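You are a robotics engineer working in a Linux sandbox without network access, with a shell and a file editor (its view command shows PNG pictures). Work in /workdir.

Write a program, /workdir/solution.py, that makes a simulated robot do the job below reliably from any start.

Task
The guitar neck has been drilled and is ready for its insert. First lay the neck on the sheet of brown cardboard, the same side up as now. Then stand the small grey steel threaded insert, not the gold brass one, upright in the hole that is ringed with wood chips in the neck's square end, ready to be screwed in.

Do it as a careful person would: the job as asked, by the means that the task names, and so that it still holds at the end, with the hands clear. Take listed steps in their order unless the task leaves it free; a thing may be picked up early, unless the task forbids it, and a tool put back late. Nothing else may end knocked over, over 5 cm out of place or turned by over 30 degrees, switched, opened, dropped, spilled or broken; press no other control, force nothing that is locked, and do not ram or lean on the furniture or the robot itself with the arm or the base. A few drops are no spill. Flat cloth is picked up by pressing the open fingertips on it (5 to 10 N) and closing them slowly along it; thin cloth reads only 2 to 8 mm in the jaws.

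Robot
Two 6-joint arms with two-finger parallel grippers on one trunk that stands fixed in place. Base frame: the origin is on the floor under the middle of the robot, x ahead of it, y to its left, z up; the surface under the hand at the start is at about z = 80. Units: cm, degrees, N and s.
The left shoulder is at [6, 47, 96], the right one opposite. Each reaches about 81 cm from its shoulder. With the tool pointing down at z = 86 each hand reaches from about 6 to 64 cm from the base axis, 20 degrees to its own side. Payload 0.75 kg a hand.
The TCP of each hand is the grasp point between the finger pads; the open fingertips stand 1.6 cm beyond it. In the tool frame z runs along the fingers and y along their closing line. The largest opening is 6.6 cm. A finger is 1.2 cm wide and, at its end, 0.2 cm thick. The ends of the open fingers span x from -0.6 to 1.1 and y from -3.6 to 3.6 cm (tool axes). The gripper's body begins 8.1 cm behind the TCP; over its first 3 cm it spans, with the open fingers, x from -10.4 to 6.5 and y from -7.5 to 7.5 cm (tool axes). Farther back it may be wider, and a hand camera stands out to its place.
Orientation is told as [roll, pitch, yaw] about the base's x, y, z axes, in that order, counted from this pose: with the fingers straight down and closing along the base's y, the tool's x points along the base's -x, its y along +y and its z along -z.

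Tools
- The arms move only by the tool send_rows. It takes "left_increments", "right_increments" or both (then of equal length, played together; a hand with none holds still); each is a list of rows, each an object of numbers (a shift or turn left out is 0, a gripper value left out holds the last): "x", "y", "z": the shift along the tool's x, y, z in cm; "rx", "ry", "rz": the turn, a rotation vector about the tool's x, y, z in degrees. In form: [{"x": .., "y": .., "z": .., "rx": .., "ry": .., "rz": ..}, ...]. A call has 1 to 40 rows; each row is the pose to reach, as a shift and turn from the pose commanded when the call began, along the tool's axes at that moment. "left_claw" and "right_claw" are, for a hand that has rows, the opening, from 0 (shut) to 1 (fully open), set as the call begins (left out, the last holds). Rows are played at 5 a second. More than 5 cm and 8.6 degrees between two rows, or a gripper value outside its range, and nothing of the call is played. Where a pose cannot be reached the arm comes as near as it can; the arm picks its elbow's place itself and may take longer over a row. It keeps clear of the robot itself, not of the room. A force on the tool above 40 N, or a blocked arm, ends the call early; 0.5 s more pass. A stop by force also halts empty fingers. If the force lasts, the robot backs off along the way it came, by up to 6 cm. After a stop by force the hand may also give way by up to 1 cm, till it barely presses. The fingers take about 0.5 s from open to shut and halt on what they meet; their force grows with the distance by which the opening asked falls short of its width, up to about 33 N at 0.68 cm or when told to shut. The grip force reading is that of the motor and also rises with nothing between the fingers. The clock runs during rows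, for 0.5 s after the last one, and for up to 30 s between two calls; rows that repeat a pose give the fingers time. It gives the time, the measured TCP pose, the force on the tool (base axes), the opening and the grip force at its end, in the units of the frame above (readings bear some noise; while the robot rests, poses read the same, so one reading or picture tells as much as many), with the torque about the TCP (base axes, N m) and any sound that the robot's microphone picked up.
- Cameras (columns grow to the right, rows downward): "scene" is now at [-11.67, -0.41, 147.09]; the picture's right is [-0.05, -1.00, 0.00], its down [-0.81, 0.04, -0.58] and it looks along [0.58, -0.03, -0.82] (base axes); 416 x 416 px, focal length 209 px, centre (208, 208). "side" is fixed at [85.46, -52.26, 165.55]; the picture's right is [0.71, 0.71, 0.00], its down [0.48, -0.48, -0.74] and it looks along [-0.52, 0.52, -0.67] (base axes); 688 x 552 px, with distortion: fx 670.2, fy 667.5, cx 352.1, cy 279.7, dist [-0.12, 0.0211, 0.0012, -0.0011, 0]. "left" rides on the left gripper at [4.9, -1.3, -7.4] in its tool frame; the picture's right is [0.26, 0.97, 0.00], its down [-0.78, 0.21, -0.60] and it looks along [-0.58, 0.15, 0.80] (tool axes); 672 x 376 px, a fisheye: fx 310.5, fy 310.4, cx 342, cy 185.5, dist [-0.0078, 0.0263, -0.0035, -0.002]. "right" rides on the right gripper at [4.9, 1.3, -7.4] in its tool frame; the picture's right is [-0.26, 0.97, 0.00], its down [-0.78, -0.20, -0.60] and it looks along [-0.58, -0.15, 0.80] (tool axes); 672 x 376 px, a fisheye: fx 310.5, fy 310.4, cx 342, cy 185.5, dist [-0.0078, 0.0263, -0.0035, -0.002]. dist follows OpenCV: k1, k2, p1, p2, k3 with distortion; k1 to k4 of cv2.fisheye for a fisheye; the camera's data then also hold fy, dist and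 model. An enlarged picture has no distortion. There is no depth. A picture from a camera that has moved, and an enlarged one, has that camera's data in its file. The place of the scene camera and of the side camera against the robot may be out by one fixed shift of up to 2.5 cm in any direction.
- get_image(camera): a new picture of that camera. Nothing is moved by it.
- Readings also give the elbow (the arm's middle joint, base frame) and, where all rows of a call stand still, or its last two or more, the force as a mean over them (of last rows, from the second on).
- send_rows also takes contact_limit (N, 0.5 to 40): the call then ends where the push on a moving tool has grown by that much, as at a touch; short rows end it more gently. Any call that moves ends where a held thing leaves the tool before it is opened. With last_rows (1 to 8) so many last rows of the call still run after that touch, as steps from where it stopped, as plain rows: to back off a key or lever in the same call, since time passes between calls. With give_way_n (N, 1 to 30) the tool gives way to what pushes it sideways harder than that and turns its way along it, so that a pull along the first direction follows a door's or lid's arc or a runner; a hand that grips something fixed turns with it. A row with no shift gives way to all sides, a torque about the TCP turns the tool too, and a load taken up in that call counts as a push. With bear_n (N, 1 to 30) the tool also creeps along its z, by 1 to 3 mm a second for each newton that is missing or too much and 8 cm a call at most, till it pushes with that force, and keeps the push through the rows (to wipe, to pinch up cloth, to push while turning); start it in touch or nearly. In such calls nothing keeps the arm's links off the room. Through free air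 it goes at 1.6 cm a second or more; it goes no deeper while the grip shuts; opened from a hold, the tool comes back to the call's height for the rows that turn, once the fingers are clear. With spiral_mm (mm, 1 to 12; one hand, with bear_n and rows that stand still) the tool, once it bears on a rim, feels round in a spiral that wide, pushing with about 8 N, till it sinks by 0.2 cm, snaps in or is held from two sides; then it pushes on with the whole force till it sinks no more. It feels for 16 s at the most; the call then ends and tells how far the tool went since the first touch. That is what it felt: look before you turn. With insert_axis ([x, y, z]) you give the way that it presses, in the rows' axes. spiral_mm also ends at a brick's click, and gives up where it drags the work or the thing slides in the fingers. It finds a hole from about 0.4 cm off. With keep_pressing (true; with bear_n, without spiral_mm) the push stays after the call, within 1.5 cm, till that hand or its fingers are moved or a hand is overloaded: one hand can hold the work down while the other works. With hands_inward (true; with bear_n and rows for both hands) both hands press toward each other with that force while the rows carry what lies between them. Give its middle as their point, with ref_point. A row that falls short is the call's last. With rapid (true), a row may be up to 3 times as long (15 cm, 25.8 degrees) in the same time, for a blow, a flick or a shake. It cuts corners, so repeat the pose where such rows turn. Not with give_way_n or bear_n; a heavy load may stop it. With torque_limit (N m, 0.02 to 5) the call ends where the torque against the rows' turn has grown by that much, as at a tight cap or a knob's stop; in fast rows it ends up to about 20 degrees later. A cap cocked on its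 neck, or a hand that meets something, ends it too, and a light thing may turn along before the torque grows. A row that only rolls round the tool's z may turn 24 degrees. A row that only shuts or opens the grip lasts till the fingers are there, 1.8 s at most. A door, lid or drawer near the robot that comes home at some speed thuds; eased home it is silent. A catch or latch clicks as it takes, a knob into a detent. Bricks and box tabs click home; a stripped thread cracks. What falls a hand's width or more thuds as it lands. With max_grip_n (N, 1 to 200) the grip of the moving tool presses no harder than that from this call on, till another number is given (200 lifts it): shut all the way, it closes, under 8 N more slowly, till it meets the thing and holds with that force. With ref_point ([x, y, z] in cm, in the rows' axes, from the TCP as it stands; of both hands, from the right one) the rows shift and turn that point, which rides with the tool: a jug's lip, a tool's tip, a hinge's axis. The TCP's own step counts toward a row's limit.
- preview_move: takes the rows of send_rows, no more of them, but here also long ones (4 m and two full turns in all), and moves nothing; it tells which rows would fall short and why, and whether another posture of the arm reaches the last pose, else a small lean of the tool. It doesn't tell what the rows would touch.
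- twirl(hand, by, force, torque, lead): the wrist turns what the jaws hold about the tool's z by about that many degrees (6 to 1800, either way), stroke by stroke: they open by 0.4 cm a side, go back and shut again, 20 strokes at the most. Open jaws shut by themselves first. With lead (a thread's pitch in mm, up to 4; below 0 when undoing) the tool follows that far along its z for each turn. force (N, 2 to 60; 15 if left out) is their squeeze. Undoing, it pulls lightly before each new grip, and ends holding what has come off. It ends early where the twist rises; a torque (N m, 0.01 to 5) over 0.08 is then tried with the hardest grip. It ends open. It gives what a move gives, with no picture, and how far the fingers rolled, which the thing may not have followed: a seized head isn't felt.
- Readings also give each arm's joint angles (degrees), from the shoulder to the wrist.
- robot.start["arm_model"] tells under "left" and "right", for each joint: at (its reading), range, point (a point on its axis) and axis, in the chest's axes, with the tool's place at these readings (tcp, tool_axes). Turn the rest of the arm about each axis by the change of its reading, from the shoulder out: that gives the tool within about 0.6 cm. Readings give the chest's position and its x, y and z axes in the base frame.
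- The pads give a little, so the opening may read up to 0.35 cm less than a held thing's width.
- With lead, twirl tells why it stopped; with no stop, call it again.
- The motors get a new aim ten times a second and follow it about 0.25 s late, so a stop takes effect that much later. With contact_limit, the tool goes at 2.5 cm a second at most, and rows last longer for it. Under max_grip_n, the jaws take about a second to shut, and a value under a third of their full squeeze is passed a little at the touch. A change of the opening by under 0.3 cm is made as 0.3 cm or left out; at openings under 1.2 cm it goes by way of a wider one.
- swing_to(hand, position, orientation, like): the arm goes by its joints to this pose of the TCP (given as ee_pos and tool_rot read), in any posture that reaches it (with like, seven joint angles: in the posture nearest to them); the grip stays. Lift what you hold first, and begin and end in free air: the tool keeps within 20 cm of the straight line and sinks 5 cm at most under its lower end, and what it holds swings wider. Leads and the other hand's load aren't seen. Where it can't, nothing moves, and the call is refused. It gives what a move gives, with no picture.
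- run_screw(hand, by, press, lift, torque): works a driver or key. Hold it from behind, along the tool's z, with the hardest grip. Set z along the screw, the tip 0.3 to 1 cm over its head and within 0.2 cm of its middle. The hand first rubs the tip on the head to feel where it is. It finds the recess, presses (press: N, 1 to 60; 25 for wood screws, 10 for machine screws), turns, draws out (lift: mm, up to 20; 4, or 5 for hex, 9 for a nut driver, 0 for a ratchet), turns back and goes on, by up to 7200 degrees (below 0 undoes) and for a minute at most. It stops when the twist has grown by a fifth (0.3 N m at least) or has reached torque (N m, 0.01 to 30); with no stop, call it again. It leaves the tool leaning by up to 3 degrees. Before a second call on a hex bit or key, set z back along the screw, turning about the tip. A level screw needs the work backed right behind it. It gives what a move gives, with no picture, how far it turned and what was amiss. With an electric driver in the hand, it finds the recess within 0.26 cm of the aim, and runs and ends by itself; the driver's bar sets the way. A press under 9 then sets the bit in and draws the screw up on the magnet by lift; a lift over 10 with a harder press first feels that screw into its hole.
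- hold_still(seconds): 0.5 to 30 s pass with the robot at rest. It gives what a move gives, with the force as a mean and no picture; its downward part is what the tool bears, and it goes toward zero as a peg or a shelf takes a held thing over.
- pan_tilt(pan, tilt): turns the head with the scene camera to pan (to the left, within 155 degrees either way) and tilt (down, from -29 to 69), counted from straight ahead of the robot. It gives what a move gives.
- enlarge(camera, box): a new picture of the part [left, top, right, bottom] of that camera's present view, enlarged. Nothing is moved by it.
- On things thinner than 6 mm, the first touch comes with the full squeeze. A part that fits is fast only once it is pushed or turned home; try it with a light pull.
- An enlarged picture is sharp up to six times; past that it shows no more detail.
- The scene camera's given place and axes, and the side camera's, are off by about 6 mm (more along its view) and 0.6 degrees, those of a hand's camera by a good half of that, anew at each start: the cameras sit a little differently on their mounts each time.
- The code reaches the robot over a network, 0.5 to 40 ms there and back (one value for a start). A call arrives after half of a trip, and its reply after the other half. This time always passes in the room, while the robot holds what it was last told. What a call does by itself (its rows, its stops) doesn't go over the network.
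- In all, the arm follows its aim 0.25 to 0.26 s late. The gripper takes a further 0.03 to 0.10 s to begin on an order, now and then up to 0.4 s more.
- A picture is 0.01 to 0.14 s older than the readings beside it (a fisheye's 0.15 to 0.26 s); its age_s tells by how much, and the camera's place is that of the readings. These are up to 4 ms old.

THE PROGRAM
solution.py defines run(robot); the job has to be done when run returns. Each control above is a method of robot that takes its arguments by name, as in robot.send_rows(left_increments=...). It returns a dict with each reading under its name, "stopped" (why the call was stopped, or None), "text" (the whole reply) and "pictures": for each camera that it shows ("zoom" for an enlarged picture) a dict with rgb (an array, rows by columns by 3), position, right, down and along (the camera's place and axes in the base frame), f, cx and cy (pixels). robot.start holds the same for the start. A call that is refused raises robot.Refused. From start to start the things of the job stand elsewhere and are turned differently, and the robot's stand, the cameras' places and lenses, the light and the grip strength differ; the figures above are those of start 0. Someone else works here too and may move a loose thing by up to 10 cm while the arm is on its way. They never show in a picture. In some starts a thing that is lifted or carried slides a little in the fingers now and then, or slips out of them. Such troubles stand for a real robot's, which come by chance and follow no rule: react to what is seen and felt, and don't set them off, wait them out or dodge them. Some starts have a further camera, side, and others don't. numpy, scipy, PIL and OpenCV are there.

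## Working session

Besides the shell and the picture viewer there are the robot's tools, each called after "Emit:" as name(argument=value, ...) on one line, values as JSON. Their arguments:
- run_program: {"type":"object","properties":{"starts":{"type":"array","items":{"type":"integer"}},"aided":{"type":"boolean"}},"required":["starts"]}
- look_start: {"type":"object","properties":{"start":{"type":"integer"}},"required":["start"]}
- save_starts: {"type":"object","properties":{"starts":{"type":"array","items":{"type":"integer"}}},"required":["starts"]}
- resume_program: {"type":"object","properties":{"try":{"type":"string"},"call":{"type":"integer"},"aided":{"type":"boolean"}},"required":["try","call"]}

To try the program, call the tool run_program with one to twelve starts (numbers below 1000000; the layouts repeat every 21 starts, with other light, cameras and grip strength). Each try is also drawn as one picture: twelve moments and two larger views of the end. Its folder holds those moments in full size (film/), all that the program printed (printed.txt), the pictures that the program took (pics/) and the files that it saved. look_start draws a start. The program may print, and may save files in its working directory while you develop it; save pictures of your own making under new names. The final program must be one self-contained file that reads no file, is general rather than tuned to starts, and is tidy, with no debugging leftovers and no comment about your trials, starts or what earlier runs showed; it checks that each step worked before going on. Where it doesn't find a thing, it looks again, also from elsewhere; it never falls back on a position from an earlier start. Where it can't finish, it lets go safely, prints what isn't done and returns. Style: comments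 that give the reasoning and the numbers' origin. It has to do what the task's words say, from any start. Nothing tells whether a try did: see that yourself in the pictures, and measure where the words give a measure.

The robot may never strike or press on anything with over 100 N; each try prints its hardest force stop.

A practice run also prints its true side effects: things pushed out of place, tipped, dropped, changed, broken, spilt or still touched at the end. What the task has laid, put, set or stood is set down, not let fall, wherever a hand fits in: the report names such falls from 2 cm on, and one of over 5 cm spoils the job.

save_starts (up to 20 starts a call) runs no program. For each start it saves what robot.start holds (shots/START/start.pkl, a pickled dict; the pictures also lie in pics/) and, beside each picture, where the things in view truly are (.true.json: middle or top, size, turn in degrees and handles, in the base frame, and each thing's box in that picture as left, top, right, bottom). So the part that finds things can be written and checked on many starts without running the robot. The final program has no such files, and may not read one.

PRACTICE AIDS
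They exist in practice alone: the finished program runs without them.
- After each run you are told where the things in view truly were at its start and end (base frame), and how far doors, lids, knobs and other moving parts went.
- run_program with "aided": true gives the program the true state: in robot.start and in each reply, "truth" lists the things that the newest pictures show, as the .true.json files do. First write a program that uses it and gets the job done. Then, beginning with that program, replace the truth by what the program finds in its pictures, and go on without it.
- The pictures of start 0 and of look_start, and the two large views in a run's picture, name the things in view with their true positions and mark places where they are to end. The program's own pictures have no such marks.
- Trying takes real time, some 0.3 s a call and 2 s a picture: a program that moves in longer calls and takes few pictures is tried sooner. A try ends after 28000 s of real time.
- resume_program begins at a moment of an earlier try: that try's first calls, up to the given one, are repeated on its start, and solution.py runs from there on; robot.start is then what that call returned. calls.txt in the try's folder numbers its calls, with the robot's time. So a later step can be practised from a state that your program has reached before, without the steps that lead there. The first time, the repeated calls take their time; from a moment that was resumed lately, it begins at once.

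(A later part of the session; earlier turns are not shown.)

```bash
cd /workdir; cat src/60_insert.py src/70_main.py
```

```text
# ---------------------------------------------------------------- step 2: the insert

PINCH_OPENING = 3.0                     # 0.9 of room on either side of the insert
PINCH_FORCE = 20
SOCKET_FIT, HOLE_FIT = 0.68, 0.35       # true fits rate about 0.85 and 0.55, false ones 0.5 and 0.2
# The edges of the fingers at that opening, and the camera's lower corners, in tool axes.
HULL = np.array([[x, side * y, 1.7 - back] for back in np.arange(0, 8, 0.7) for side in (-1, 1)
                 for x in (-0.1 - 0.22 * back, 0.95 + 0.2 * back)
                 for y in (0.6, PINCH_OPENING / 2 + 0.2 + 0.42 * back)]
                + [[6.5, y, -8.1] for y in np.arange(-3.5, 3.6, 1)])


def pinch_pose(base, axes):
    """The pads' middle, 0.4 behind the tips, meets the insert 0.9 over its foot.

    That keeps the tips' lower corner 0.3 off the ground at any lean.
    """
    return base + 0.9 * UP + 0.4 * axes[:, 2], axes


def pinch_cost(hand, survey, base, axes):
    """How awkward a pinch is, in stretch and in room for the fingers; over 10 it won't do."""
    tip, _ = pinch_pose(base, axes)
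    span, points = hand.span(tip, axes), tip + (HULL - TIP) @ axes.T
    obstacles = [(outside_neck(survey.neck, points), SHEET_Z + NECK_HEIGHT)]
    if survey.brass is not None:
        obstacles.append((norm(points[:, :2] - survey.brass[:2]) - INSERT_RADIUS, SHEET_Z + INSERT_HEIGHT))
    room = min(np.maximum(beside, points[:, 2] - top).min() for beside, top in obstacles)
    if base[2] > SHEET_Z + 1:                       # on the neck, nothing else is as high
        room = 1
    return 0.3 * max(span - EASY_SPAN, 0) ** 2 + 10 * max(span - MAX_SPAN, 0) + 14 * max(0.8 - room, 0)


def best_pinch(hand, survey, base, lean, swerves=range(-90, 91, 15)):
    """The least awkward axes at this lean, and their cost; fingers in line with the arm are best."""
    toward = heading(base - hand.shoulder)
    choices = [(leaning(toward + swerve, lean), 0.03 * abs(swerve)) for swerve in swerves]
    return min(((axes, extra + pinch_cost(hand, survey, base, axes)) for axes, extra in choices),
               key=lambda choice: choice[1])


def plan_insert(rig, survey):
    """The hand, its axes at either end, and where the insert goes next.

    The insert stays upright only if the hand leans alike at both ends, and from more than
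    about 30 degrees the chips hide the hole. One that needs more is first fetched nearer.
    """
    steel, hole = survey.steel, at_height(survey.neck.origin, SHEET_Z + NECK_HEIGHT)
    setter = min(rig.hands, key=lambda hand: norm(hole - hand.shoulder))

    def route(hand, source, target, lean, swerves=range(-90, 91, 15)):
        first, cost = best_pinch(hand, survey, source, lean, swerves)
        last, more = best_pinch(hand, survey, target, lean, [0])
        return cost + more + 0.06 * abs(lean - 18), hand, first, last, target

    direct = min((route(setter, steel, hole, lean) for lean in range(12, 31, 2)), key=lambda r: r[0])
    log('direct', direct[0], np.degrees(np.arccos(-direct[2][2, 2])))
    if direct[0] < 3.5:
        return direct[1:]
    spots = at_height(survey.sheet.world(grid((-36, -15), (36.1, 15.1), 1.5).reshape(-1, 2)), SHEET_Z)
    spots = spots[(outside_neck(survey.neck, spots) > 3) & (norm(spots - setter.shoulder) < 70)]
    onward = np.array([best_pinch(setter, survey, spot, 20, [0])[1] for spot in spots])
    onward += 0.08 * norm(spots - steel) + 0.04 * norm(spots - hole)
    routes = [direct[:1] + direct[1:]] if direct[0] < 10 else []
    for hand in rig.hands:
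        lean = min(range(12, 55, 2), key=lambda lean: best_pinch(hand, survey, steel, lean)[1] + 0.12 * lean)
        first, cost = best_pinch(hand, survey, steel, lean)
        for i in np.argsort(onward)[:60]:
            last, more = best_pinch(hand, survey, spots[i], lean, [0])
            routes.append((cost + more + onward[i] + 0.03 * lean, hand, first, last, spots[i]))
    best = min(routes, key=lambda r: r[0])
    log('staged', best[0], best[1].name, np.degrees(np.arccos(-best[2][2, 2])), best[4])
    if best[0] > 40:
        raise Trouble("no hand can reach the steel insert")
    return best[1:]


def close_look(hand, point, radius=1.9):
    """An enlarged picture; at a radius of 1.9 it has all the detail that the camera gives."""
    whole = hand.corrected(hand.rig.robot.start["pictures"][hand.name], hand.first)
    return hand.corrected(hand.rig.enlarge(hand.name, whole, point, radius))


def see_insert(hand, base, axis, reach, view=None):
    """The foot and the axis of the insert that is about here."""
    top = base + INSERT_HEIGHT * axis
    view = view or close_look(hand, top, max(1.9, reach + 0.8))
    for tilt in (0, 15, -15, 30, -30):              # in the jaws it can only tip about their line
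        guess = turn(tilt * hand.axes[:, 1]) @ axis
        found, found_axis, rating = find_socket(view, top, reach, guess)
        log('socket', found - top, np.degrees(found_axis[:2]), round(float(rating), 2), tilt)
        as_expected = norm(found - top) < 0.3 and tilt_of(tipping(axis).T @ found_axis) < 5
        dump('socket', view, top, reach, guess, found, found_axis, rating)
        if rating > SOCKET_FIT - 0.2 * as_expected:
            return found - INSERT_HEIGHT * found_axis, found_axis
    raise Trouble("the steel insert is not where it was expected")


def tilt_of(axis):
    return np.degrees(np.arccos(min(axis[2], 1)))


class Pinch:
    """The insert in one hand's fingers."""

    def __init__(self, hand):
        self.hand, self.rig = hand, hand.rig
        self.foot = self.axis = None                # in tool axes, from the fingertips

    def holding(self):
        return abs(self.hand.read("opening") - 2 * INSERT_RADIUS + 0.1) < 0.25

    def held(self):
        tip, axes = self.hand.pose()
        return tip + axes @ self.foot, axes @ self.axis

    def measure(self, view=None):
        base, axis = see_insert(self.hand, *self.held(), 0.7, view)
        tip, axes = self.hand.pose()
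        self.foot, self.axis = (base - tip) @ axes, axis @ axes
        log('held', self.foot, tilt_of(axis))
        return base, axis

    def pose_for(self, base, axes=None):
        axes = self.hand.axes if axes is None else axes
        return base - axes @ self.foot, axes

    def take(self, base, axes):
        """Come down on an insert that stands on level ground."""
        hand = self.hand
        hand.grip(PINCH_OPENING)
        tip, _ = pinch_pose(base, axes)
        hand.rise(tip[2] + 9)
        hand.move(tip + 9 * UP - 1.5 * axes[:, 2] * [1, 1, 0], axes, step=4)
        for height, reach in ((4, 2.2), (1.6, 0.7)):
            hand.move(tip + height * UP, step=1.2)
            found, axis = see_insert(hand, base, UP, reach)
            if tilt_of(axis) > 12:
                raise Trouble("the steel insert does not stand upright")
            # Standing on level ground, the insert is a plumb line and a landmark for this posture.
            askew = base[2] > SHEET_Z + 1 and tilt_of(axis) > 4         # it may perch on the hole's rim
            hand.true_up(found, base, np.eye(3) if askew else tipping(axis).T)
        hand.move(tip + 0.7 * UP, step=0.3)
        self.close(*see_insert(hand, base, UP, 0.7))

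    def close(self, base, axis):
        hand = self.hand
        hand.move(*pinch_pose(base, hand.axes), step=0.3)
        self.rig.relax([hand])
        hand.grip(0, PINCH_FORCE)
        if not self.holding():
            raise Trouble("the fingers missed the steel insert")
        tip, axes = hand.pose()
        self.foot, self.axis = (base - tip) @ axes * [1, 0, 1], axis @ axes
        return self.measure()

    def carry(self, survey, base, axes):
        """Only as high as the way needs, so that it has little to fall if it slips."""
        hand, start = self.hand, self.held()[0]
        line = np.linspace(start, base, 60)
        floor = np.where(outside_neck(survey.neck, line) < 3.5, SHEET_Z + NECK_HEIGHT, SHEET_Z)
        if survey.brass is not None and norm(line[:, :2] - survey.brass[:2]).min() < 4:
            floor = np.maximum(floor, SHEET_Z + INSERT_HEIGHT)
        height = max(floor.max() + 1.4, base[2])
        hand.move(*self.pose_for(at_height(start, height)), step=0.5)
        swing = axes @ hand.axes.T
        hand.move(*self.pose_for(at_height(base, height), axes), step=1.5)
        # What the readings are off by comes from the arm's joints, and turns with the arm.
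        hand.twist = swing @ hand.twist @ swing.T
        if height > base[2] + 0.3:
            hand.move(*self.pose_for(base, axes), step=0.5)

    def straighten(self):
        """Where the insert has tipped in the jaws, tip the hand the other way."""
        base, axis = self.held()
        if tilt_of(axis) > 2.5:
            self.hand.move(*self.pose_for(base, tipping(axis).T @ self.hand.pose()[1]))

    def above(self, base, height):
        """Go to a height on the way down to a place, and tell by how much that was missed.

        The way slants a little toward the arm, so that the elbow keeps folding: a joint that
        stops or turns back sticks in its friction, and the hand ends 0.1 to 0.3 aside.
        """
        ahead = unit(at_height(base - self.hand.shoulder, 0.0))
        goal = base + height * UP + 0.15 * max(height, 0) * ahead
        self.hand.move(*self.pose_for(goal), step=0.25)
        return self.held()[0] - goal

    def set_down(self, base):
        """Down in short steps till the ground holds the insert back, and let go."""
        for height in (0.6, -0.1, -0.4, -0.8):
            if self.above(base, height)[2] > 0.13 and height < 0:
                break
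        self.let_go()

    def let_go(self):
        """Open, and see how the insert stands."""
        base, axis = self.held()
        self.rig.relax([self.hand])
        self.hand.grip(PINCH_OPENING)
        self.foot = self.axis = None
        return see_insert(self.hand, base, UP, 0.7)

    def sight_hole(self, hole, reach):
        """The hole and the held insert in one picture, so that the camera's errors cancel."""
        base, axis = self.held()
        view = close_look(self.hand, (hole + base + INSERT_HEIGHT * axis) / 2, 1.8 + reach)
        self.measure(view)
        found, rating = find_hole(view, hole, reach)
        dump('hole', view, hole, reach, found, rating, self.held()[0])
        log('hole', found, found - hole, round(float(rating), 2))
        return found if rating > HOLE_FIT else None

    def aim_at(self, hole, reach):
        """Sight the hole from higher and lower till two looks agree; lower, the insert hides it."""
        last = None
        for height in (2.2, 1.7, 1.3, 2.1, 1.6, 2.5, 1.8, 2.5, 1.8):
            self.above(hole, height)
            found = self.sight_hole(hole, reach)
            if found is not None:
                if last is not None and norm((found - last)[:2]) < 0.1:
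                    return (found + last) / 2
                hole, last, reach = found, found if reach < 1 else None, 0.4
            elif last is None:
                reach = 2.2
            self.straighten()
        raise Trouble("the hole is not to be seen")

    def seat(self, hole):
        """Steer the insert into the hole's mouth, where it centres itself from up to 0.15 off.

        It is brought just down to the wood and no farther: pressing would bend the wrist
        outward and drag the neck along. Each move ends some 0.07 off at random, so the
        descent is repeated till one ends near enough, allowing for the mean miss so far.
        """
        misses = [np.zeros(3)] * 2
        for attempt in range(14):
            hole = self.aim_at(hole, 0.4 if attempt else 2.2)
            tell(self.rig, 'over')
            for height in (0.7, 0.05):
                misses.append(self.above(hole - np.mean(misses, 0) * [1, 1, 0], height))
                log('down', height, self.held()[0] - hole)
            miss = self.held()[0] - hole
            if norm(miss[:2]) < 0.09 + 0.005 * attempt and miss[2] < 0.25 + 0.03 * attempt:
                base, axis = self.let_go()
                log('RESULT', base - hole, tilt_of(axis))
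                tell(self.rig, 'open')
                # From 0.2 off it perches on the rim, about 7 degrees askew.
                if norm((base - hole)[:2]) < 0.16 and tilt_of(axis) < 3:
                    return
                self.close(base, axis)
            self.hand.move(*self.pose_for(self.held()[0] + 1.2 * UP), step=0.3)
        raise Trouble("the insert would not seat")


def move_insert(rig, survey):
    """Take the steel insert to the hole, or first nearer. Tells whether it is in the hole."""
    hand, first, last, target = plan_insert(rig, survey)
    steel, to_hole = survey.steel, target[2] > SHEET_Z + 1
    pinch, general = Pinch(hand), (hand.twist, hand.offset)
    try:
        pinch.take(steel, first)
        tell(rig, 'taken')
        pinch.carry(survey, target + (2.2 if to_hole else 1.4) * UP, last)
        if to_hole:
            pinch.seat(target)
        else:
            pinch.measure()
            pinch.straighten()
            pinch.set_down(target)
    except Trouble as trouble:
        log('TROUBLE in hand', trouble, hand.read('opening')); tell(rig, 'trouble')
        if pinch.holding():                         # back to where it stood, before looking again
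            pinch.carry(survey, steel + 1.4 * UP, first)
            pinch.set_down(steel)
        raise
    finally:
        hand.grip(PINCH_OPENING)
        hand.move(hand.tip() + 3 * UP, step=0.5)
        hand.twist, hand.offset = general           # the insert was a landmark only for this trip
    return to_hole


def search_by_hand(rig, survey):
    """Where the head doesn't see the steel insert, look down both sides of the neck from above."""
    for hand, swerve in itertools.product(rig.hands, (45, -30)):
        spots = survey.neck.world([[along, 0] for along in range(0, 53)])
        spot = spots[np.argmin(np.abs(spots[:, 1] - survey.sheet.origin[1] - 20 * hand.side))]
        toward = heading(spot - hand.shoulder[:2])
        poses = [(at_height(spot, SHEET_Z + 12) - back * at_height(unit(spot - hand.shoulder[:2]), 0.0),
                  leaning(toward - swerve * hand.side, 15)) for back in range(0, 30, 2)]
        hand.move(*next(pose for pose in poses if hand.span(*pose) < EASY_SPAN), step=4)
        close = Survey([hand.locate(survey)])
        close.sheet, close.neck = survey.sheet, survey.neck
        close.find_inserts()
        hand.park()
        if close.steel is not None:
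            return close.steel
    raise Trouble("the steel insert is not to be seen")


# ---------------------------------------------------------------- the job

HEAD_POSES = [(0, 50), (8, 47), (-8, 53)]
ROUNDS = 14                             # an untroubled job takes three or four


def run(robot):
    """Look, do the first step that isn't done yet, and look again."""
    rig, troubles = Rig(robot), 0
    laid = seated = False
    steel = brass = None
    for round_ in range(ROUNDS):
        try:
            survey = rig.survey(*HEAD_POSES[troubles % len(HEAD_POSES)])
            tell(rig, 'survey')
            laid = inside_sheet(survey.sheet, survey.neck.world(NECK_RIM)).min() > 0
            # The hand has seen the insert seated; the head only has to find it nowhere else.
            if seated and survey.steel is not None:
                seated = norm(survey.steel[:2] - survey.neck.origin) < 1.2
            if laid and seated or round_ == ROUNDS - 1:
                break
            for hand in rig.hands:
                if hand.seat is None:
                    calibrate(hand, survey)
            # A neck that has slipped may hide the inserts; it must still be laid clear of them.
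            steel = steel if survey.steel is None else survey.steel
            survey.brass = brass = brass if survey.brass is None else survey.brass
            if not laid:
                survey.steel = steel
                lay_neck(rig, survey)
                continue
            if survey.steel is None:
                survey.steel = search_by_hand(rig, survey)
            seated = move_insert(rig, survey)
        except Trouble as trouble:
            print(f"Looking again: {trouble}.")
            log('TROUBLE', trouble); tell(rig, 'trouble')
            troubles += 1
    log('DONE' if laid and seated else 'FAILED')
    if not laid:
        print("Not done: the neck does not lie on the cardboard.")
    if not seated:
        print("Not done: the steel insert does not stand in the hole.")
```

```bash
cd /workdir; cat src/40_arm.py src/50_neck.py
```

```text
# ---------------------------------------------------------------- the arms

TIP = np.array([0.4, 0.0, 1.7])         # middle of the fingertips' end, in tool axes
# One fingertip's outline as its camera sees it, with y counted from the pad's face.
TIP_OUTLINE = np.array([[-0.32, 0, 0.7], [-0.1, 0, 1.7], [0.92, 0, 1.7], [0.95, 0.11, 1.7], [1.29, 0.81, 0]])
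FULL_OPENING = 6.6
WRIST_TO_TCP = 20.0
# Shoulder to wrist is 60.6 at full stretch; past about 58 the joints' friction reads as a crash.
EASY_SPAN, MAX_SPAN = 54.0, 58.0
JOINTS = [0, 1, 3, 4, 5, 6]             # of the seven readings; the third is a dummy


class Hand:
    """One arm, moved in the map's frame by the place of its fingertips and the tool's axes."""

    def __init__(self, rig, name, side):
        self.rig, self.name, self.side = rig, name, side
        start = rig.robot.start
        model, chest = start["arm_model"][name], np.array(start["chest position"])
        self.zero = np.array(model["at"])[JOINTS]
        self.pivots = np.array(model["point"])[JOINTS] + chest
        self.spindles = unit(np.array(model["axis"])[JOINTS])
        self.home = np.array(model["tcp"]) + chest, nearest_rotation(np.array(model["tool_axes"]).T)
        self.shoulder = self.pivots[1]
        self.first = self.reading()
        self.aim = self.first                       # the pose that the robot was last told
        self.way = np.ones(6)                       # the way each joint last turned
        # From readings to the map: a turn about the TCP, and a shift. And the camera's seat.
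        self.twist, self.offset, self.seat = np.eye(3), np.zeros(3), None

    # -- readings

    def read(self, key):
        return self.rig.reply[f"{self.name}_{key}"]

    def reading(self):
        rotation = Rotation.from_euler("xyz", self.read("tool_rot"), degrees=True)
        return np.array(self.read("ee_pos")), rotation.as_matrix() @ DOWN

    def pose(self):
        tcp, axes = self.reading()
        axes = self.twist @ axes
        return tcp + self.offset + axes @ TIP, axes

    def tip(self):
        return self.pose()[0]

    def as_read(self, tip, axes):
        return tip - axes @ TIP - self.offset, self.twist.T @ axes

    def joints(self):
        return self.inverse(*self.reading(), np.array(self.read("joint angles"))[JOINTS])

    # -- kinematics

    def forward(self, angles):
        """The TCP, the tool's axes and the Jacobian at these joint angles."""
        rotation, shift, spindles, pivots = np.eye(3), np.zeros(3), [], []
        for spindle, pivot, angle in zip(self.spindles, self.pivots, angles - self.zero):
            spindles.append(rotation @ spindle)
            pivots.append(rotation @ pivot + shift)
            own = turn(spindle * angle)
            shift, rotation = shift + rotation @ (pivot - own @ pivot), rotation @ own
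        tcp = rotation @ self.home[0] + shift
        jacobian = np.hstack([np.radians(np.cross(spindles, tcp - pivots)), spindles]).T
        return tcp, rotation @ self.home[1], jacobian

    def inverse(self, tcp, axes, angles):
        for _ in range(60):
            now, now_axes, jacobian = self.forward(angles)
            miss = np.r_[tcp - now, rotvec(axes @ now_axes.T)]
            if np.abs(miss).max() < 1e-3:
                break
            step = np.linalg.solve(jacobian.T @ jacobian + 1e-5 * np.eye(6), jacobian.T @ miss)
            angles = angles + step * min(1, 15 / np.abs(step).max())
        return angles

    def wrist(self, tip, axes):
        return tip - axes @ (TIP + [0, 0, WRIST_TO_TCP]) - self.offset

    def span(self, tip, axes):
        return norm(self.wrist(tip, axes) - self.shoulder)

    def lag(self, angles):
        """How far each joint rests from its command, from the readings after slow moves.

        Friction holds a joint back whichever way it went, and the arm's weight adds to
        that where shoulder and elbow have been lifting.
        """
        tcp, axes, _ = self.forward(angles)
        lever = norm((tcp - WRIST_TO_TCP * axes[:, 2] - self.shoulder)[:2])
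        rising = np.array([-0.17, 0.018 * lever - 0.65, -0.02, -0.14, -0.18, -0.1])
        falling = np.array([0.13, 0.049 * lever + 0.26, 0.87, 0.12, 0.29, 0.12])
        return (rising + falling + self.way * (rising - falling)) / 2

    def aims_for(self, path):
        """The poses to command so that the soft arm follows a path of (tip, axes)."""
        angles = self.joints()
        stuck, aims = angles, []
        for tip, axes in path:
            angles = self.inverse(*self.as_read(tip, axes), angles)
            # Smaller turns than these aren't worth reversing a joint through its friction.
            turning = np.abs(angles - stuck) > [0.03, 0.08, 0.12, 0.08, 0.08, 0.1]
            self.way = np.where(turning, np.sign(angles - stuck), self.way)
            stuck = np.where(turning, angles, stuck)
            aims.append(self.forward(angles - self.lag(angles))[:2])
        return aims

    # -- moves

    def move(self, tip, axes=None, step=2.5):
        self.rig.move({self: (tip, self.axes if axes is None else axes)}, step)

    def grip(self, opening, force=200):
        self.rig.grip({self: opening}, force)

    def rise(self, height):
        """Straight up, and back along the fingers as far as a stretched arm needs."""
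        tip, axes = self.pose()
        if tip[2] < height - 0.5:
            tip = at_height(tip, height)
            spare = min(MAX_SPAN - 0.5 - self.span(tip, axes), 0)
            self.move(tip + spare * unit(at_height(tip - self.shoulder, 0.0)), axes, step=1.5)

    def park(self):
        """Up and to the side, out of the head camera's view of the work."""
        self.rise(BENCH_Z + 14)
        place = np.array([27.0, 48.0 * self.side, 110.0])
        if norm(self.aim[0] - place) > 0.01:
            before = self.joints()
            self.rig.call("swing_to", hand=self.name, position=place.tolist(), orientation=[0, 0, 0])
            self.aim, self.axes, self.way = (place, DOWN), DOWN, np.sign(self.joints() - before)

    # -- the hand's camera

    def corrected(self, picture, taken_at=None):
        """A picture's camera on the map; for one taken at another reading, as it is now."""
        view, (tcp, axes) = View(picture), self.reading()
        if taken_at is not None:
            view.move(taken_at[0], tcp - taken_at[0], axes @ taken_at[1].T)
        view.pos += axes @ self.seat
        return view.moved(tcp, self.offset, self.twist)

    def true_up(self, seen, known, twist):
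        """Correct the hand's pose by a landmark, which was seen at one place but is at another."""
        tcp = self.reading()[0] + self.offset
        self.twist = twist @ self.twist
        self.offset = self.offset + known - tcp - twist @ (seen - tcp)

    def look(self):
        self.rig.call("hold_still", seconds=0.5)    # a fisheye picture is up to 0.26 s old
        return self.rig.picture(self.name)

    def find_seat(self, picture):
        """Shift the camera in the tool's frame till it sees both fingertips where they are."""
        view, (tcp, axes) = View(picture), self.reading()
        edges = Edges(view, brightness(view.rgb), 1.0, 0.8)
        outline = divided(TIP_OUTLINE + [0, self.read("opening") / 2, 0], 8)
        fingers = np.array([outline[::-1], outline * [1, -1, 1]])

        def rate(seats):
            return edges.rate(tcp + (fingers - seats[..., None, None, :]) @ axes.T).min(-1)

        # A mount is off by some 0.3 cm; 1 cm covers it.
        layers = [at_height(grid((-1, -1), (1, 1), 0.04).reshape(-1, 2), z) for z in np.arange(-1.2, 1.21, 0.1)]
        seat = max((seats[np.argmax(rate(seats))] for seats in layers), key=rate)
        seat, rating = climb(rate, seat, np.array([0.02, 0.02, 0.05]))
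        log(self.name, 'seat', seat, round(float(rating), 2))
        if rating < 0.42:
            raise Trouble(f"the {self.name} camera does not show its fingertips clearly")
        self.seat = seat

    def locate(self, survey, picture=None, wide=False):
        """Match a picture to the map and correct the hand's pose by it. Returns the view."""
        view = self.corrected(picture or self.look())
        tcp = self.reading()[0] + self.offset
        # At first the hand may be 6 degrees out and the map 3 cm; later only what posture adds.
        tilts, margin = ((-5, -2.5, 0, 2.5, 5), 5.5) if wide else ((-2, 0, 2), 2.0)
        true, score = match_to_map(survey, view, tcp, tilts, margin)
        twist = true.axes @ view.axes.T
        shift = true.pos - tcp - twist @ (view.pos - tcp)
        log(self.name, 'locate', round(float(score), 2), rotvec(twist), shift)
        if score < 0.3 or norm(shift) > margin + 1 or norm(rotvec(twist)) > 2.5 * max(tilts) + 1:
            raise Trouble(f"the {self.name} hand's picture does not match the map")
        self.twist, self.offset = twist @ self.twist, self.offset + shift
        return true


def between(a, b, part):
    """The pose that lies this part of the way from pose a to pose b."""
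    return a[0] + part * (b[0] - a[0]), turn(part * rotvec(b[1] @ a[1].T)) @ a[1]


def steps_between(a, b, length, angle):
    return int(max(norm(b[0] - a[0]) / length, norm(rotvec(b[1] @ a[1].T)) / angle)) + 1


class Rig:
    """The robot: its latest readings, its two hands and its head camera."""

    def __init__(self, robot):
        self.robot, self.reply = robot, robot.start
        self.left, self.right = self.hands = Hand(self, "left", 1), Hand(self, "right", -1)
        self.head_drop = None                       # how much lower the head is than it reads

    def call(self, control, **arguments):
        try:
            reply = getattr(self.robot, control)(**arguments)
        except self.robot.Refused as refusal:
            raise Trouble(f"{control} was refused: {refusal}") from None
        if "left_ee_pos" in reply:
            self.reply = reply
        return reply

    def picture(self, camera):
        return keep(self, camera, self.call("get_image", camera=camera)["pictures"][camera])

    def enlarge(self, camera, view, point, radius):
        """A close picture of what lies within a radius of a point."""
        size = np.array(view.rgb.shape[1::-1])
        half = min(int(radius * view.focal[0] / norm(point - view.pos)), size.min() // 2 - 1)
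        middle = np.clip(np.round(view.project(point)), half, size - half)
        box = [int(edge) for edge in np.r_[middle - half, middle + half]]
        return keep(self, camera + '_zoom', self.call("enlarge", camera=camera, box=box)["pictures"]["zoom"])

    def follow(self, paths):
        """Play paths of equal length, one for each moving hand."""
        aims = {hand: [hand.aim] + hand.aims_for(path) for hand, path in paths.items()}
        poses = {hand: [] for hand in paths}
        for legs in zip(*[zip(line, line[1:]) for line in aims.values()]):
            count = max(steps_between(*leg, 4.8, 8.3) for leg in legs)      # a row's limits
            for hand, leg in zip(paths, legs):
                poses[hand] += [between(*leg, (i + 1) / count) for i in range(count)]
        for hand, path in paths.items():
            hand.axes = path[-1][1]
        while any(poses.values()):
            self.play({hand: line[:39] + line[:39][-1:] for hand, line in poses.items()})
            poses = {hand: line[39:] for hand, line in poses.items()}
        for hand, path in paths.items():
            log('  ', hand.name, 'at', hand.tip(), 'miss', hand.tip() - path[-1][0], rotvec(hand.pose()[1] @ hand.axes.T), 'F', hand.read('wrist_force'), hand.read('opening'))

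    def play(self, poses, **options):
        for hand, line in poses.items():
            tcp, axes = hand.aim
            rows = [np.r_[(p - tcp) @ axes, rotvec(axes.T @ a)].tolist() for p, a in line]
            options[f"{hand.name}_increments"] = [dict(zip(("x", "y", "z", "rx", "ry", "rz"), row))
                                                  for row in rows]
        stopped = self.call("send_rows", **options)["stopped"]
        for hand, line in poses.items():
            hand.aim = line[-1]
        if stopped:
            log('STOP', stopped, [(h.name, h.tip(), h.read('opening')) for h in poses])
            for hand in poses:
                # After a stop the motors only bear the arm's weight, where it has got to.
                hand.way, angles = np.zeros(6), hand.joints()
                hand.aim = hand.forward(angles - hand.lag(angles))[:2]
            raise Trouble(f"a move was cut short: {stopped}")

    def move(self, goals, step=2.5):
        """Straight lines from where the hands are, at so many cm a row."""
        legs = {hand: (hand.pose(), (np.array(tip, float), axes)) for hand, (tip, axes) in goals.items()}
        count = max(steps_between(*leg, step, 5) for leg in legs.values())
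        self.follow({hand: [between(*leg, (i + 1) / count) for i in range(count)]
                     for hand, leg in legs.items()})

    def relax(self, hands):
        """Stop pressing, so that the hands neither sag nor drag when they let go."""
        for hand in hands:
            hand.way = np.zeros(6)
        self.follow({hand: [hand.pose()] for hand in hands})

    def grip(self, openings, force=200):
        claws = {f"{hand.name}_claw": opening / FULL_OPENING for hand, opening in openings.items()}
        self.play({hand: [hand.aim] * 8 for hand in openings}, max_grip_n=force, **claws)
        log('grip', [(hand.name, hand.read('opening'), hand.read('grasp_force'), hand.tip()) for hand in openings])

    def head_view(self, picture):
        view = View(picture)
        view.pos[2] -= self.head_drop or 0
        return view

    def survey(self, pan=0, tilt=50):
        """Clear the hands away and map the bench with the head camera."""
        for hand in self.hands:
            hand.park()
        self.call("pan_tilt", pan=pan, tilt=tilt)
        self.call("hold_still", seconds=0.5)
        self.overview = self.head_view(self.picture("scene"))
        tiles = [(31, y) for y in (-58, -29, 0, 29, 58)] + [(61, y) for y in (-33, 2, 37)]
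        survey = Survey([self.head_view(self.enlarge("scene", self.overview, at_height(tile, BENCH_Z), 20))
                         for tile in tiles])
        scale = survey.find_neck(BENCH_Z)
        if self.head_drop is None:
            # The neck's known length tells how high the camera really is.
            self.head_drop = (survey.eye[2] - BENCH_Z - NECK_HEIGHT) * (1 - 1 / scale)
            survey.lower_camera(self.head_drop)
        survey.find_sheet()
        survey.find_neck(surface_z(survey.sheet, survey.neck.world([NECK_MIDDLE, 0])))
        survey.find_inserts()
        log('survey neck', survey.neck.origin, survey.neck.yaw, 'sheet', survey.sheet.origin, survey.sheet.yaw, 'steel', survey.steel, survey.brass, scale)
        return survey


# ---------------------------------------------------------------- step 1: the neck

# The hands hold the square heel behind the hole, and the shaft just short of the nut.
HEEL_GRIP, HEAD_GRIP = -3.0, 38.5
LEANS = np.arange(10, 39, 2)            # leaning more, the camera's mount would touch the head


def neck_holds(rig, neck):
    """For each hand: where along the neck it grips, and which way it leans (to the middle)."""
    heel, head = rig.hands if neck.axes[1, 0] < 0 else rig.hands[::-1]
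    return {heel: (HEEL_GRIP, 0), head: (HEAD_GRIP, 180)}


def hold_pose(neck, hold, lean, z):
    return at_height(neck.world([hold[0], 0]), z), leaning(neck.yaw + hold[1], lean)


def plan_carry(rig, survey):
    """The best place for the neck on the sheet, and the lean of each hand for the carry."""
    sheet, neck, holds = survey.sheet, survey.neck, neck_holds(rig, survey.neck)
    square = neck.yaw + (sheet.yaw - neck.yaw + 90) % 180 - 90
    middles = sheet.world(grid((-7, -14), (7.1, 14.1), (0.5)).reshape(-1, 2))
    best = (np.inf, None, None)

    def over(value, limit):
        return np.maximum(value - limit, 0)

    for skew in np.arange(-12, 12.1, 2):
        # The frame at the origin stands for all places; the others' points shift instead.
        turned = Frame((0, 0), square + skew)
        holes = middles - turned.world([NECK_MIDDLE, 0])
        margin = inside_sheet(sheet, holes[:, None] + turned.world(NECK_RIM)).min(-1)
        cost = 2 * over(2, margin) + 0.05 * norm(middles - sheet.origin) + 0.03 * abs(skew)
        cost[margin < 0.5] = np.inf
        for insert, room in ((survey.steel, 3.2), (survey.brass, 2.6)):    # fingers go round the steel
            if insert is not None:
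                gap = outside_neck(turned, insert[:2] - holes)
                cost += 3 * over(room, gap) + 100 * (gap < 1.8)
        leans = {}
        for hand, hold in holds.items():
            costs = []
            for lean in LEANS:
                tip, axes = hold_pose(turned, hold, lean, SHEET_Z + 3)
                tips = tip + at_height(holes, 0.0)
                span = np.maximum(hand.span(tips, axes), hand.span(*hold_pose(neck, hold, lean, BENCH_Z + 7)))
                # Only the room over the sheet is seen to be free; tools stand beyond its ends.
                outboard = np.abs(sheet.local(hand.wrist(tips, axes))[:, 0])
                costs.append(0.3 * over(span, EASY_SPAN) ** 2 + 20 * over(span, MAX_SPAN) + 0.03 * lean
                             + (0.7 * over(outboard, 25) if hand.side < 0 else 0))
            cost += np.min(costs, 0)
            leans[hand] = LEANS[np.argmin(costs, 0)]
            if hold[0] == HEEL_GRIP:                # this hand will also have to reach the hole
                cost += over(norm(holes - hand.shoulder[:2]), 62)
        i = np.argmin(cost)
        if cost[i] < best[0]:
            best = (cost[i], Frame(holes[i], turned.yaw), {hand: leans[hand][i] for hand in holds})
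    log('plan', best[0], best[1].origin, best[1].yaw, list(best[2].values()))
    if best[0] > 90:
        raise Trouble("there is no free place on the sheet that both hands reach")
    return best[1:]


def calibrate(hand, survey):
    """Over the near corner of the sheet: a light ground for the fingertips, edges for the map."""
    hand.grip(FULL_OPENING)
    for outward, inside, height in ((20, 2, 14), (15, 4, 17), (18, -1, 11)):
        spots = survey.sheet.world([[outward * hand.side, way * (SHEET_SIZE[1] / 2 - inside)] for way in (-1, 1)])
        spot = spots[np.argmin(spots[:, 0])]
        toward = heading(spot - hand.shoulder[:2])
        try:
            hand.move(at_height(spot, SHEET_Z + height), leaning(toward, 0), step=4)
            picture = hand.look()
            hand.find_seat(picture)
            hand.locate(survey, picture, wide=True)
            return
        except Trouble as trouble:
            log(trouble)
            hand.seat = None
    raise Trouble(f"the {hand.name} hand can't find itself on the map")


def check_chips(hand, survey):
    """Someone may have moved the neck since the map was made: are the chips still there?"""
    step = 0.15
    points = at_height(survey.neck.origin + grid((-6, -6), (6, 6), step), BENCH_Z + NECK_HEIGHT)
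    places = []
    for rgb, _ in (survey.colours(points), hand.corrected(hand.look()).sample(points)):
        red = ratio(rgb, 0, 1)
        red = blur(np.clip(red - np.median(red), 0, 0.4), 1.5 / step)
        places.append(points[peak(red)] if red.max() > 0.06 else np.full(3, np.inf))
        log('chips', places[-1], red.max())
    if not np.isfinite(places).all() or norm(places[0] - places[1]) > 1.2:
        raise Trouble("the neck is no longer where it was seen")


def lay_neck(rig, survey):
    """Carry the neck with a hand near each end: its length would twist it out of one."""
    neck, holds = survey.neck, neck_holds(rig, survey.neck)
    place, leans = plan_carry(rig, survey)
    heel_hand = min(holds, key=holds.get)
    # The tips go down to 0.6 over the bench. The lift clears the inserts by 1.5 cm and no
    # more: a neck that slips out should have little to fall.
    depth, lift = 0.6, SHEET_Z - BENCH_Z + INSERT_HEIGHT + 1.5

    def poses(frame, height):
        return {hand: hold_pose(frame, hold, leans[hand], BENCH_Z + height) for hand, hold in holds.items()}

    def holding():
        return [hand for hand, (along, _) in holds.items()
                if abs(hand.read("opening") - 2 * np.interp(along, *NECK_OUTLINE.T)) < 0.6]

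    def check_hold():
        if len(holding()) < 2:
            raise Trouble("a hand has no proper hold of the neck")

    rig.grip(dict.fromkeys(holds, FULL_OPENING))
    rig.move(poses(neck, 10), step=4)
    for hand in holds:
        hand.locate(survey)
    rig.move(poses(neck, 4.4), step=1.2)
    check_chips(heel_hand, survey)
    rig.move(poses(neck, depth), step=0.5)
    if any(hand.tip()[2] > BENCH_Z + depth + 0.7 for hand in holds):
        raise Trouble("a finger came down on the neck")
    rig.grip(dict.fromkeys(holds, 0))
    try:
        # In stages: after each, what the load has made an arm sag is added to its height.
        sag = dict.fromkeys(holds, 0.2)
        for part in (0, 0.15, 0.4, 0.7, 1):
            check_hold()
            frame = Frame(neck.origin + part * (place.origin - neck.origin),
                          neck.yaw + part * (place.yaw - neck.yaw))
            rig.move({hand: (tip + sag[hand] * UP, axes) for hand, (tip, axes)
                      in poses(frame, depth + lift).items()}, step=1.2 if part else 0.5)
            for hand in holds:
                sag[hand] += 0.6 * (BENCH_Z + depth + lift - hand.tip()[2])
        check_hold()
        rig.move(poses(place, depth + SHEET_Z - BENCH_Z - 0.3), step=0.3)
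    except Trouble:
        # A hand that has lost the neck is now above it: only one that still holds it goes down.
        for_lowering = {hand: (at_height(hand.tip(), surface_z(survey.sheet, hand.tip()) + depth), hand.axes)
                        for hand in holding()}
        if for_lowering:
            rig.move(for_lowering, step=0.3)
        raise
    finally:
        rig.relax(holds)
        rig.grip(dict.fromkeys(holds, FULL_OPENING))
        rig.move({hand: (at_height(hand.tip(), BENCH_Z + 5), hand.axes) for hand in holds}, step=0.7)
```

```bash
cd /workdir; cat src/20_map.py src/30_reg.py src/dbg.py dev/m3.py dev/t10.py dev/t5.py dev/sum.py
```

```text
# ---------------------------------------------------------------- the head camera's map

class Survey:
    """Enlarged head pictures of the bench, and what is found in them."""

    LOW, HIGH = (10, -76), (92, 82)     # the part of the bench that the arms can work on

    def __init__(self, views):
        self.views, self.eye = views, views[0].pos.copy()
        self.sheet = self.neck = self.steel = self.brass = None

    def colours(self, points):
        total, weights = 0, 0
        for view in self.views:
            colours, inset = view.sample(points)
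            weight = np.clip(inset / 20, 0, 1).astype(np.float32)
            total, weights = total + colours * weight[..., None], weights + weight
        return total / np.maximum(weights, 1e-6)[..., None], weights > 0

    def lower_camera(self, by):
        self.eye[2] -= by
        for view in self.views:
            view.pos = self.eye.copy()

    def relevel(self, xy, z, new_z):
        eye = self.eye
        return eye[:2] + (xy - eye[:2]) * (eye[2] - new_z) / (eye[2] - z)

    def find_sheet(self):
        """The rectangle of the sheet's size that is more like card inside than outside.

        Card is yellower than the bench, and its flutes run across the bench's grain.
        """
        step, best = 0.2, (0, None)
        rgb, seen = self.colours(at_height(grid(self.LOW, self.HIGH, step / 2), SHEET_Z))
        slope_x, slope_y = (blur(np.abs(g), 3) for g in np.gradient(blur(brightness(rgb), 1.2)))
        card = blur(ratio(rgb, 1, 2), 2) + 0.1 * (slope_y - slope_x) / (slope_y + slope_x + 1e-5)
        layers = np.dstack([card, seen & (blur(ratio(rgb, 0, 2), 2) > 0.3)])[::2, ::2]
        size = layers.shape[1::-1]
        half_x, half_y = np.round(SHEET_SIZE[::-1] / 2 / step).astype(int)
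        for yaw in np.arange(-25, 25.1, 0.5):
            warp = cv2.getRotationMatrix2D((size[0] / 2, size[1] / 2), yaw, 1)
            image, valid = cv2.split(cv2.warpAffine(layers.astype(np.float32), warp, size))
            score = 0
            for axis, half, box in ((0, half_x, (2 * half_y, 5)), (1, half_y, (5, 2 * half_x))):
                rise = np.roll(image, -4, axis) - np.roll(image, 4, axis)
                rise *= np.minimum(np.roll(valid, -4, axis), np.roll(valid, 4, axis)) > 0.99
                edge = cv2.blur(np.clip(rise / 0.15, -1, 1), box, borderType=cv2.BORDER_CONSTANT)
                score = score + (np.roll(edge, half, axis) - np.roll(edge, -half, axis)) / 4
            row, col = peak(score)
            if score[row, col] > best[0]:
                pixel = cv2.invertAffineTransform(warp) @ [col, row, 1]
                best = (score[row, col], Frame(self.LOW + step * pixel[::-1], 90 - yaw))
        if best[0] < 0.45:                  # 1 would be a full step along all four sides
            raise Trouble("the cardboard sheet is not to be seen")
        self.sheet = best[1]

    def find_neck(self, ground):
        """The red-brown chips, with six dark tuner holes at the neck's length from them.

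        Returns how much longer than it is the neck looks.
        """
        step, top, best = 0.1, ground + NECK_HEIGHT, (0, None, None)
        xy = grid(self.LOW, self.HIGH, step)
        rgb, seen = self.colours(at_height(xy, top))
        rgb[~seen] = np.median(rgb[seen], 0)
        light, red = brightness(rgb), ratio(rgb, 0, 1)
        dots = blur(light, 7) - blur(light, 2.5)            # tuned to holes 1 cm wide
        chips = blur(red, 12) - blur(red, 40)               # tuned to a patch 5 cm wide

        def value(image, points):
            index = np.round((points - xy[0, 0]) / step).astype(int)
            index = np.clip(index, 0, np.array(image.shape[:2]) - 1)
            return image[index[..., 0], index[..., 1]]

        def middle(point):
            """The centre of darkness of the hole near a point."""
            for reach in (0.7, 0.6, 0.6):
                near = point + grid((-1, -1), (1.01, 1.01), step)
                weight = np.maximum(value(dots, near) - 0.1, 1e-6) * (norm(near - point) < reach)
                point = (value(xy, near) * weight[..., None]).sum((0, 1)) / weight.sum()
            return point

        # The camera's height may be 3 cm out, and the dark spot among the chips 2 cm.
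        yaws, scales = np.arange(0, 360, 0.2), np.arange(0.94, 1.06, 0.004)
        pattern = np.array([Frame((0, 0), yaw).world(TUNERS) for yaw in yaws])
        pattern = pattern[:, None] * scales[:, None, None]
        for patch in peaks(chips, 51, 0.04)[:12]:
            near = xy[patch] + grid((-1.2, -1.2), (1.21, 1.21), step)
            hole = near[peak(value(dots - blur(red, 3), near))]
            # The two weakest of the six are left out: they may be hidden.
            score = np.sort(value(dots, hole + pattern), -1)[..., 2]
            if score.max() > best[0]:
                best = (score.max(), hole, hole + pattern[peak(score)])
        if best[0] < 0.25:
            raise Trouble("the neck is not to be seen")
        shown = value(dots, best[2]) > 0.6 * best[0]
        found = np.array([middle(p) for p in [best[1], *best[2][shown]]]) @ [1, 1j]
        model = np.vstack([[0, 0], TUNERS[shown]]) @ [1, 1j]
        gain = np.polyfit(model, found, 1)[0]
        # Chips or the insert may hide the hole, so the neck is placed by its tuner holes, and
        # turned about them till the edge of its dark fingerboard fits.
        pivot, own = (np.array([c.real, c.imag]) for c in (found[1:].mean(), model[1:].mean()))
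        necks = [Frame(pivot - Frame((0, 0), yaw).world(own), yaw)
                 for yaw in np.angle(gain, deg=True) + np.arange(-3, 3, 0.04)]
        along = np.arange(-4.5, 20, 0.2)
        side = np.sign(necks[0].local(self.eye)[1]) * np.interp(along, *NECK_OUTLINE.T)
        edges = np.array([neck.world(np.c_[along, side]) for neck in necks])
        under, over = (brightness(self.colours(at_height(edges, ground + FINGERBOARD + z))[0])
                       for z in (-0.15, 0.15))
        self.neck = necks[np.argmax((over - under).mean(1))]
        return abs(gain)

    def find_inserts(self):
        """The feet of both inserts, by colour against the card's, which takes out the light's cast."""
        step = 0.1
        xy = grid(self.LOW, self.HIGH, step)
        rgb, seen = self.colours(at_height(xy, SHEET_Z + INSERT_HEIGHT / 2))
        inside = inside_sheet(self.sheet, xy)
        card = seen & (inside > 1) & bare_ground(rgb)
        if not card.any():
            return
        light, red, yellow = (layer - np.median(layer[card]) for layer in (
            blur(brightness(rgb), 1.5), blur(ratio(rgb, 0, 1), 1.5), blur(ratio(rgb, 1, 2), 1.5)))

        def spot(likeness):
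            """The foot of the likeliest blob of an insert's size. Off the sheet lies other metal."""
            likeness = likeness * (seen & (light > -1.5))       # the black fingers are grey too
            count, labels, boxes, middles = cv2.connectedComponentsWithStats((likeness > 0.55).astype(np.uint8))
            spots = []
            for label in range(1, count):
                area, length = boxes[label, 4] * step ** 2, boxes[label, 2:4].max() * step
                place = self.LOW + step * middles[label, ::-1]
                margin = min(inside_sheet(self.sheet, place), 0)
                # Seen at a slant, a whole one covers about 2 cm2; the neck may hide most of it.
                if (0.3 if margin == 0 else 1.1) < area < 3.5 and length < 3 and margin > -10:
                    spots.append((min(area, 1.5) + 0.3 * margin, *place))
            return self.foot_of(np.array(max(spots)[1:])) if spots else None

        # Steel is 0.15 less red and 0.45 less yellow than card; the pale neck is only the latter.
        self.steel = spot(np.minimum(-red / 0.15, -yellow / 0.45))
        # Brass is 0.3 more yellow than card; so are chips, but they are far redder as well.
        self.brass = spot(np.minimum(yellow / 0.3, (0.2 - red) / 0.15))

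    def foot_of(self, middle):
        """Where an insert stands whose middle was seen as if it stood on the sheet."""
        level = SHEET_Z + INSERT_HEIGHT / 2
        on_neck = self.relevel(middle, level, level + NECK_HEIGHT)
        if outside_neck(self.neck, on_neck) < -0.6:
            return at_height(on_neck, SHEET_Z + NECK_HEIGHT)
        ground = surface_z(self.sheet, middle)
        return at_height(self.relevel(middle, level, ground + INSERT_HEIGHT / 2), ground)


# ---------------------------------------------------------------- a hand's picture on the map

def bare_ground(rgb):
    """Wood or card, as against the black arms, the grey floor and coloured tools."""
    red = rgb[..., 0]
    lit = red > 0.4 * np.percentile(red, 90)
    return lit & (red > 1.25 * rgb[..., 2]) & (red > 0.96 * rgb[..., 1])


def pattern(rgb, mask, sigma):
    """The grain of one size in brightness and in hue, evened out in contrast; 0 off the mask."""
    mask = cv2.erode(mask.astype(np.uint8), np.ones((3, 3), np.uint8)).astype(np.float32)

    def smooth(image, width):
        return blur(image * mask, width) / (blur(mask, width) + 1e-4)

    layers = []
    for image in (brightness(rgb), ratio(rgb, 1, 2)):
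        grain = smooth(image, sigma) - smooth(image, 3.5 * sigma)
        layers.append(grain * mask / np.sqrt(smooth(grain ** 2, 6 * sigma) + 0.008 ** 2))
    return np.dstack(layers), mask > 0


class Patch:
    """The part of the map that a hand's camera sees, at one coarseness."""

    def __init__(self, survey, view, step, margin):
        height = view.pos[2] - BENCH_Z
        reach = 2.2 * height                    # farther out the view is too flat to match
        xy = grid(view.pos[:2] - reach - margin, view.pos[:2] + reach + margin, 1.0)
        rows, cols = np.nonzero((view.sample(at_height(xy, BENCH_Z))[1] > 0)
                                & (norm(xy - view.pos[:2]) < reach))
        xy = grid(xy[rows.min(), cols.min()] - margin, xy[rows.max(), cols.max()] + margin, step)
        self.step, self.reach = step, reach
        self.points = at_height(xy, surface_z(survey.sheet, xy))
        rgb, seen = survey.colours(self.points)
        # Standing things look different from the two cameras, and hide what is behind them.
        flat = np.minimum(outside_neck(survey.neck, xy), outside_neck(
            survey.neck, survey.relevel(xy, BENCH_Z, BENCH_Z + NECK_HEIGHT))) > 0.5
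        self.flat = flat & seen
        self.map, self.mask = pattern(rgb, self.flat & bare_ground(rgb), 1.0)

    def seen_by(self, view):
        rgb, inset = view.sample(self.points)
        near = norm(self.points[..., :2] - view.pos[:2]) < self.reach
        usable = near & (inset > 2)
        ground = np.zeros_like(usable)
        ground[usable] = bare_ground(rgb[usable])
        return rgb, ground

    def refine(self, view, rounds):
        """Gauss-Newton on the camera's six freedoms. Returns the view and the correlation."""
        score = 0.0
        for _ in range(rounds):
            rgb, ground = self.seen_by(view)
            image, mask = pattern(rgb, ground & self.flat, 1.0)
            mask = cv2.erode((mask & self.mask).astype(np.uint8), np.ones((3, 3), np.uint8)) > 0
            if mask.sum() * self.step ** 2 < 40:
                return view, 0.0
            slope = np.stack(np.gradient((image + self.map) / 2, self.step, axis=(0, 1)), -1)[mask]
            a, b = image[mask], self.map[mask]
            score = (a * b).sum() / np.sqrt((a * a).sum() * (b * b).sum())
            # A ray's end that sinks by dz also slides along the ground by dz * (x, y) / z.
            arm = (self.points[mask] - view.pos)[:, None]
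            sink = -(slope * arm[..., :2]).sum(-1, keepdims=True) / arm[..., 2:]
            by_shift = np.concatenate([slope, sink], -1)
            jacobian = np.concatenate([by_shift, np.radians(np.cross(arm, by_shift))], -1)
            weight = 1 / (1 + (a - b) ** 2)
            jacobian, weighted = jacobian.reshape(-1, 6), (jacobian * weight[..., None]).reshape(-1, 6)
            change = np.linalg.solve(weighted.T @ jacobian + np.eye(6), weighted.T @ (a - b).ravel())
            change *= 1.6                       # noise in the slopes makes the plain step short
            view = view.moved(view.pos, change[:3], turn(change[3:]))
            if np.abs(change).max() < 0.1 * self.step:
                break
        return view, score


def match_to_map(survey, view, pivot, tilts, margin):
    """Where the camera truly is on the map: tries turns about the pivot and shifts, then refines."""
    coarse, pad = Patch(survey, view, 0.35, margin + 2), int(margin / 0.35)
    guesses = []
    for tilt in itertools.product(tilts, repeat=3):
        tried = view.moved(pivot, 0, turn(tilt))
        image, mask = pattern(*coarse.seen_by(tried), 1.0)
        fit = cv2.matchTemplate(coarse.map, image[pad:-pad, pad:-pad], cv2.TM_CCORR)
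        shift = at_height((np.array(peak(fit)) - pad) * coarse.step, 0.0)
        guesses.append((fit.max() / np.sqrt(mask.sum() + 1), tried.moved(pivot, shift, np.eye(3))))
    guesses.sort(key=lambda guess: -guess[0])
    results = [coarse.refine(guess, 12) for _, guess in guesses[:6]]
    view, score = max(results, key=lambda result: result[1])
    for step in (0.18, 0.09):
        if score > 0.2:
            view, score = Patch(survey, view, step, 1).refine(view, 10)
    return view, score


import pickle
np.set_printoptions(precision=2, suppress=True, linewidth=200)
LOG = []
OUT = open('log.txt', 'w')
def log(*a): print(*a, file=OUT, flush=True)
DUMP = []
def dump(*a): DUMP.append([vars(x).copy() if isinstance(x, View) else x for x in a])
def keep(rig, tag, picture):
    LOG.append(dict(tag=tag, pic=picture, r={k: v for k, v in rig.reply.items() if k not in ('pictures', 'text')},
                    cal={h.name: (h.twist.copy(), h.offset.copy(), h.seat) for h in rig.hands}))
    return picture
def save(): pickle.dump(LOG, open('log.pkl', 'wb'))
def tell(rig, tag):
    if 'truth' in rig.robot.start:
        T = {}
        for c in (['scene'] if tag in ('survey', 'end', 'trouble') else []) + [h.name for h in rig.hands if h.read('opening') < 4]:
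            T.update({t['name']: t for t in rig.robot.get_image(camera=c)['truth']})
        log('TRUTH', tag, [(t['name'].split()[0], t.get('centre', t.get('top')), t.get('yaw'), t.get('tilt')) for t in T.values() if t['name'].split()[0] in ('guitar', 'steel', 'brass', 'neck')])
def save():
    pickle.dump(LOG, open('log.pkl', 'wb')); pickle.dump(DUMP, open('dump.pkl', 'wb'))

real_run = run
def run(robot):
    try: real_run(robot)
    except Exception:
        import traceback; log('Error', traceback.format_exc()[-700:].replace('\n', ' | '))
    finally: save()
import sys,time
sys.path.insert(0,'dev')
import t5
from t5 import *
if len(sys.argv)>2: t5.PRIOR=float(sys.argv[2])
E=[]
for f in sorted(sum([glob.glob(g+'/dump.pkl') for g in sys.argv[1].split(',')],[])):
    D=pickle.load(open(f,'rb')); H=[d for d in D if d[0]=='hole']
    if not H: continue
    last=[d for d in D if d[0]=='socket'][-1]; foot=last[5]-1.3*last[6]
    out=[]
    for d in H[-3:]:
        v=mk(d[1]); m,r=find_hole(v,v.relevel(d[2],83.1),d[3]); out.append('%s %.2f%s'%(m-foot,r,'w' if d[3]>1 else ' ')); E.append(np.r_[m-foot,r,d[3]>1,d[4]-foot])
    print(f[9:-9].ljust(8),*out)
E=np.array(E)
for w in (0,1): e=E[E[:,4]==w]; print('wide',w,'new mean',e[:,:4].mean(0),'sd',e[:,:4].std(0),'old mean',e[:,5:].mean(0),'sd',e[:,5:].std(0))
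import sys,pickle,glob,cv2,numpy as np
sys.path.insert(0,'.'); sys.path.insert(0,'dev')
src=''.join(open(f).read() for f in sorted(glob.glob('src/[1-3]*.py')))
exec(src)
from mont import mont
np.set_printoptions(precision=2,suppress=True,linewidth=200)
def mk(d):
    v=View.__new__(View); v.__dict__.update(d); return v
if __name__=='__main__':
    ims=[];labs=[]
    for f in sorted(glob.glob(sys.argv[1]+'/dump.pkl')):
        for d in pickle.load(open(f,'rb')):
            if d[0]!='hole': continue
            v=mk(d[1]); found,rating,held=d[4:7]
            im=v.rgb[:,:,::-1].copy()
            uv=v.project(found+ring(HOLE_RADIUS,24))
            for p in uv: cv2.circle(im,tuple(int(round(c)) for c in p),1,(0,255,0),-1)
            c=np.round(v.project(found)).astype(int); im=np.pad(im,((200,200),(200,200),(0,0)))[c[1]+200-150:c[1]+200+150,c[0]+200-150:c[0]+200+150]
            ims.append(im); labs.append('%.2f z%.2f h%.1f'%(rating,found[2],held[2]-83.1))
    a,b=int(sys.argv[2]),int(sys.argv[3])
    mont(ims[a:b],5,300,labels=labs[a:b]); print(len(ims), v.rgb.shape)
import sys,glob,re
runs=sorted(glob.glob('runs/*_start*'))
n=int(sys.argv[1]); keys=sys.argv[2].split(',') if len(sys.argv)>2 else ['TROUBLE','STOP','RESULT','DONE','FAILED','direct','staged','Error','line ']
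for r in runs[-n:]:
    print('==',r)
    L=open(r+'/log.txt').readlines(); last=[l for l in L if l.startswith('TRUTH survey')][-1:]
    for l in L+[l.replace('survey','end',1) for l in last]:
        if l.startswith('TRUTH end') or (l.startswith('TRUTH') and any(k.startswith('TRUTH') and l.startswith(k) for k in keys)):
            T=eval(l[l.index('['):]); print('  ',l.split()[1],[(t[0],t[1],t[3]) for t in T if t[0]=='steel' or (t[0]=='neck' and t[3] is None)])
        elif any(k in l for k in keys) and not l.startswith('TRUTH'): print('  ',re.sub(r'(\.\d\d)\d+',r'\1',l.rstrip())[:170])
```

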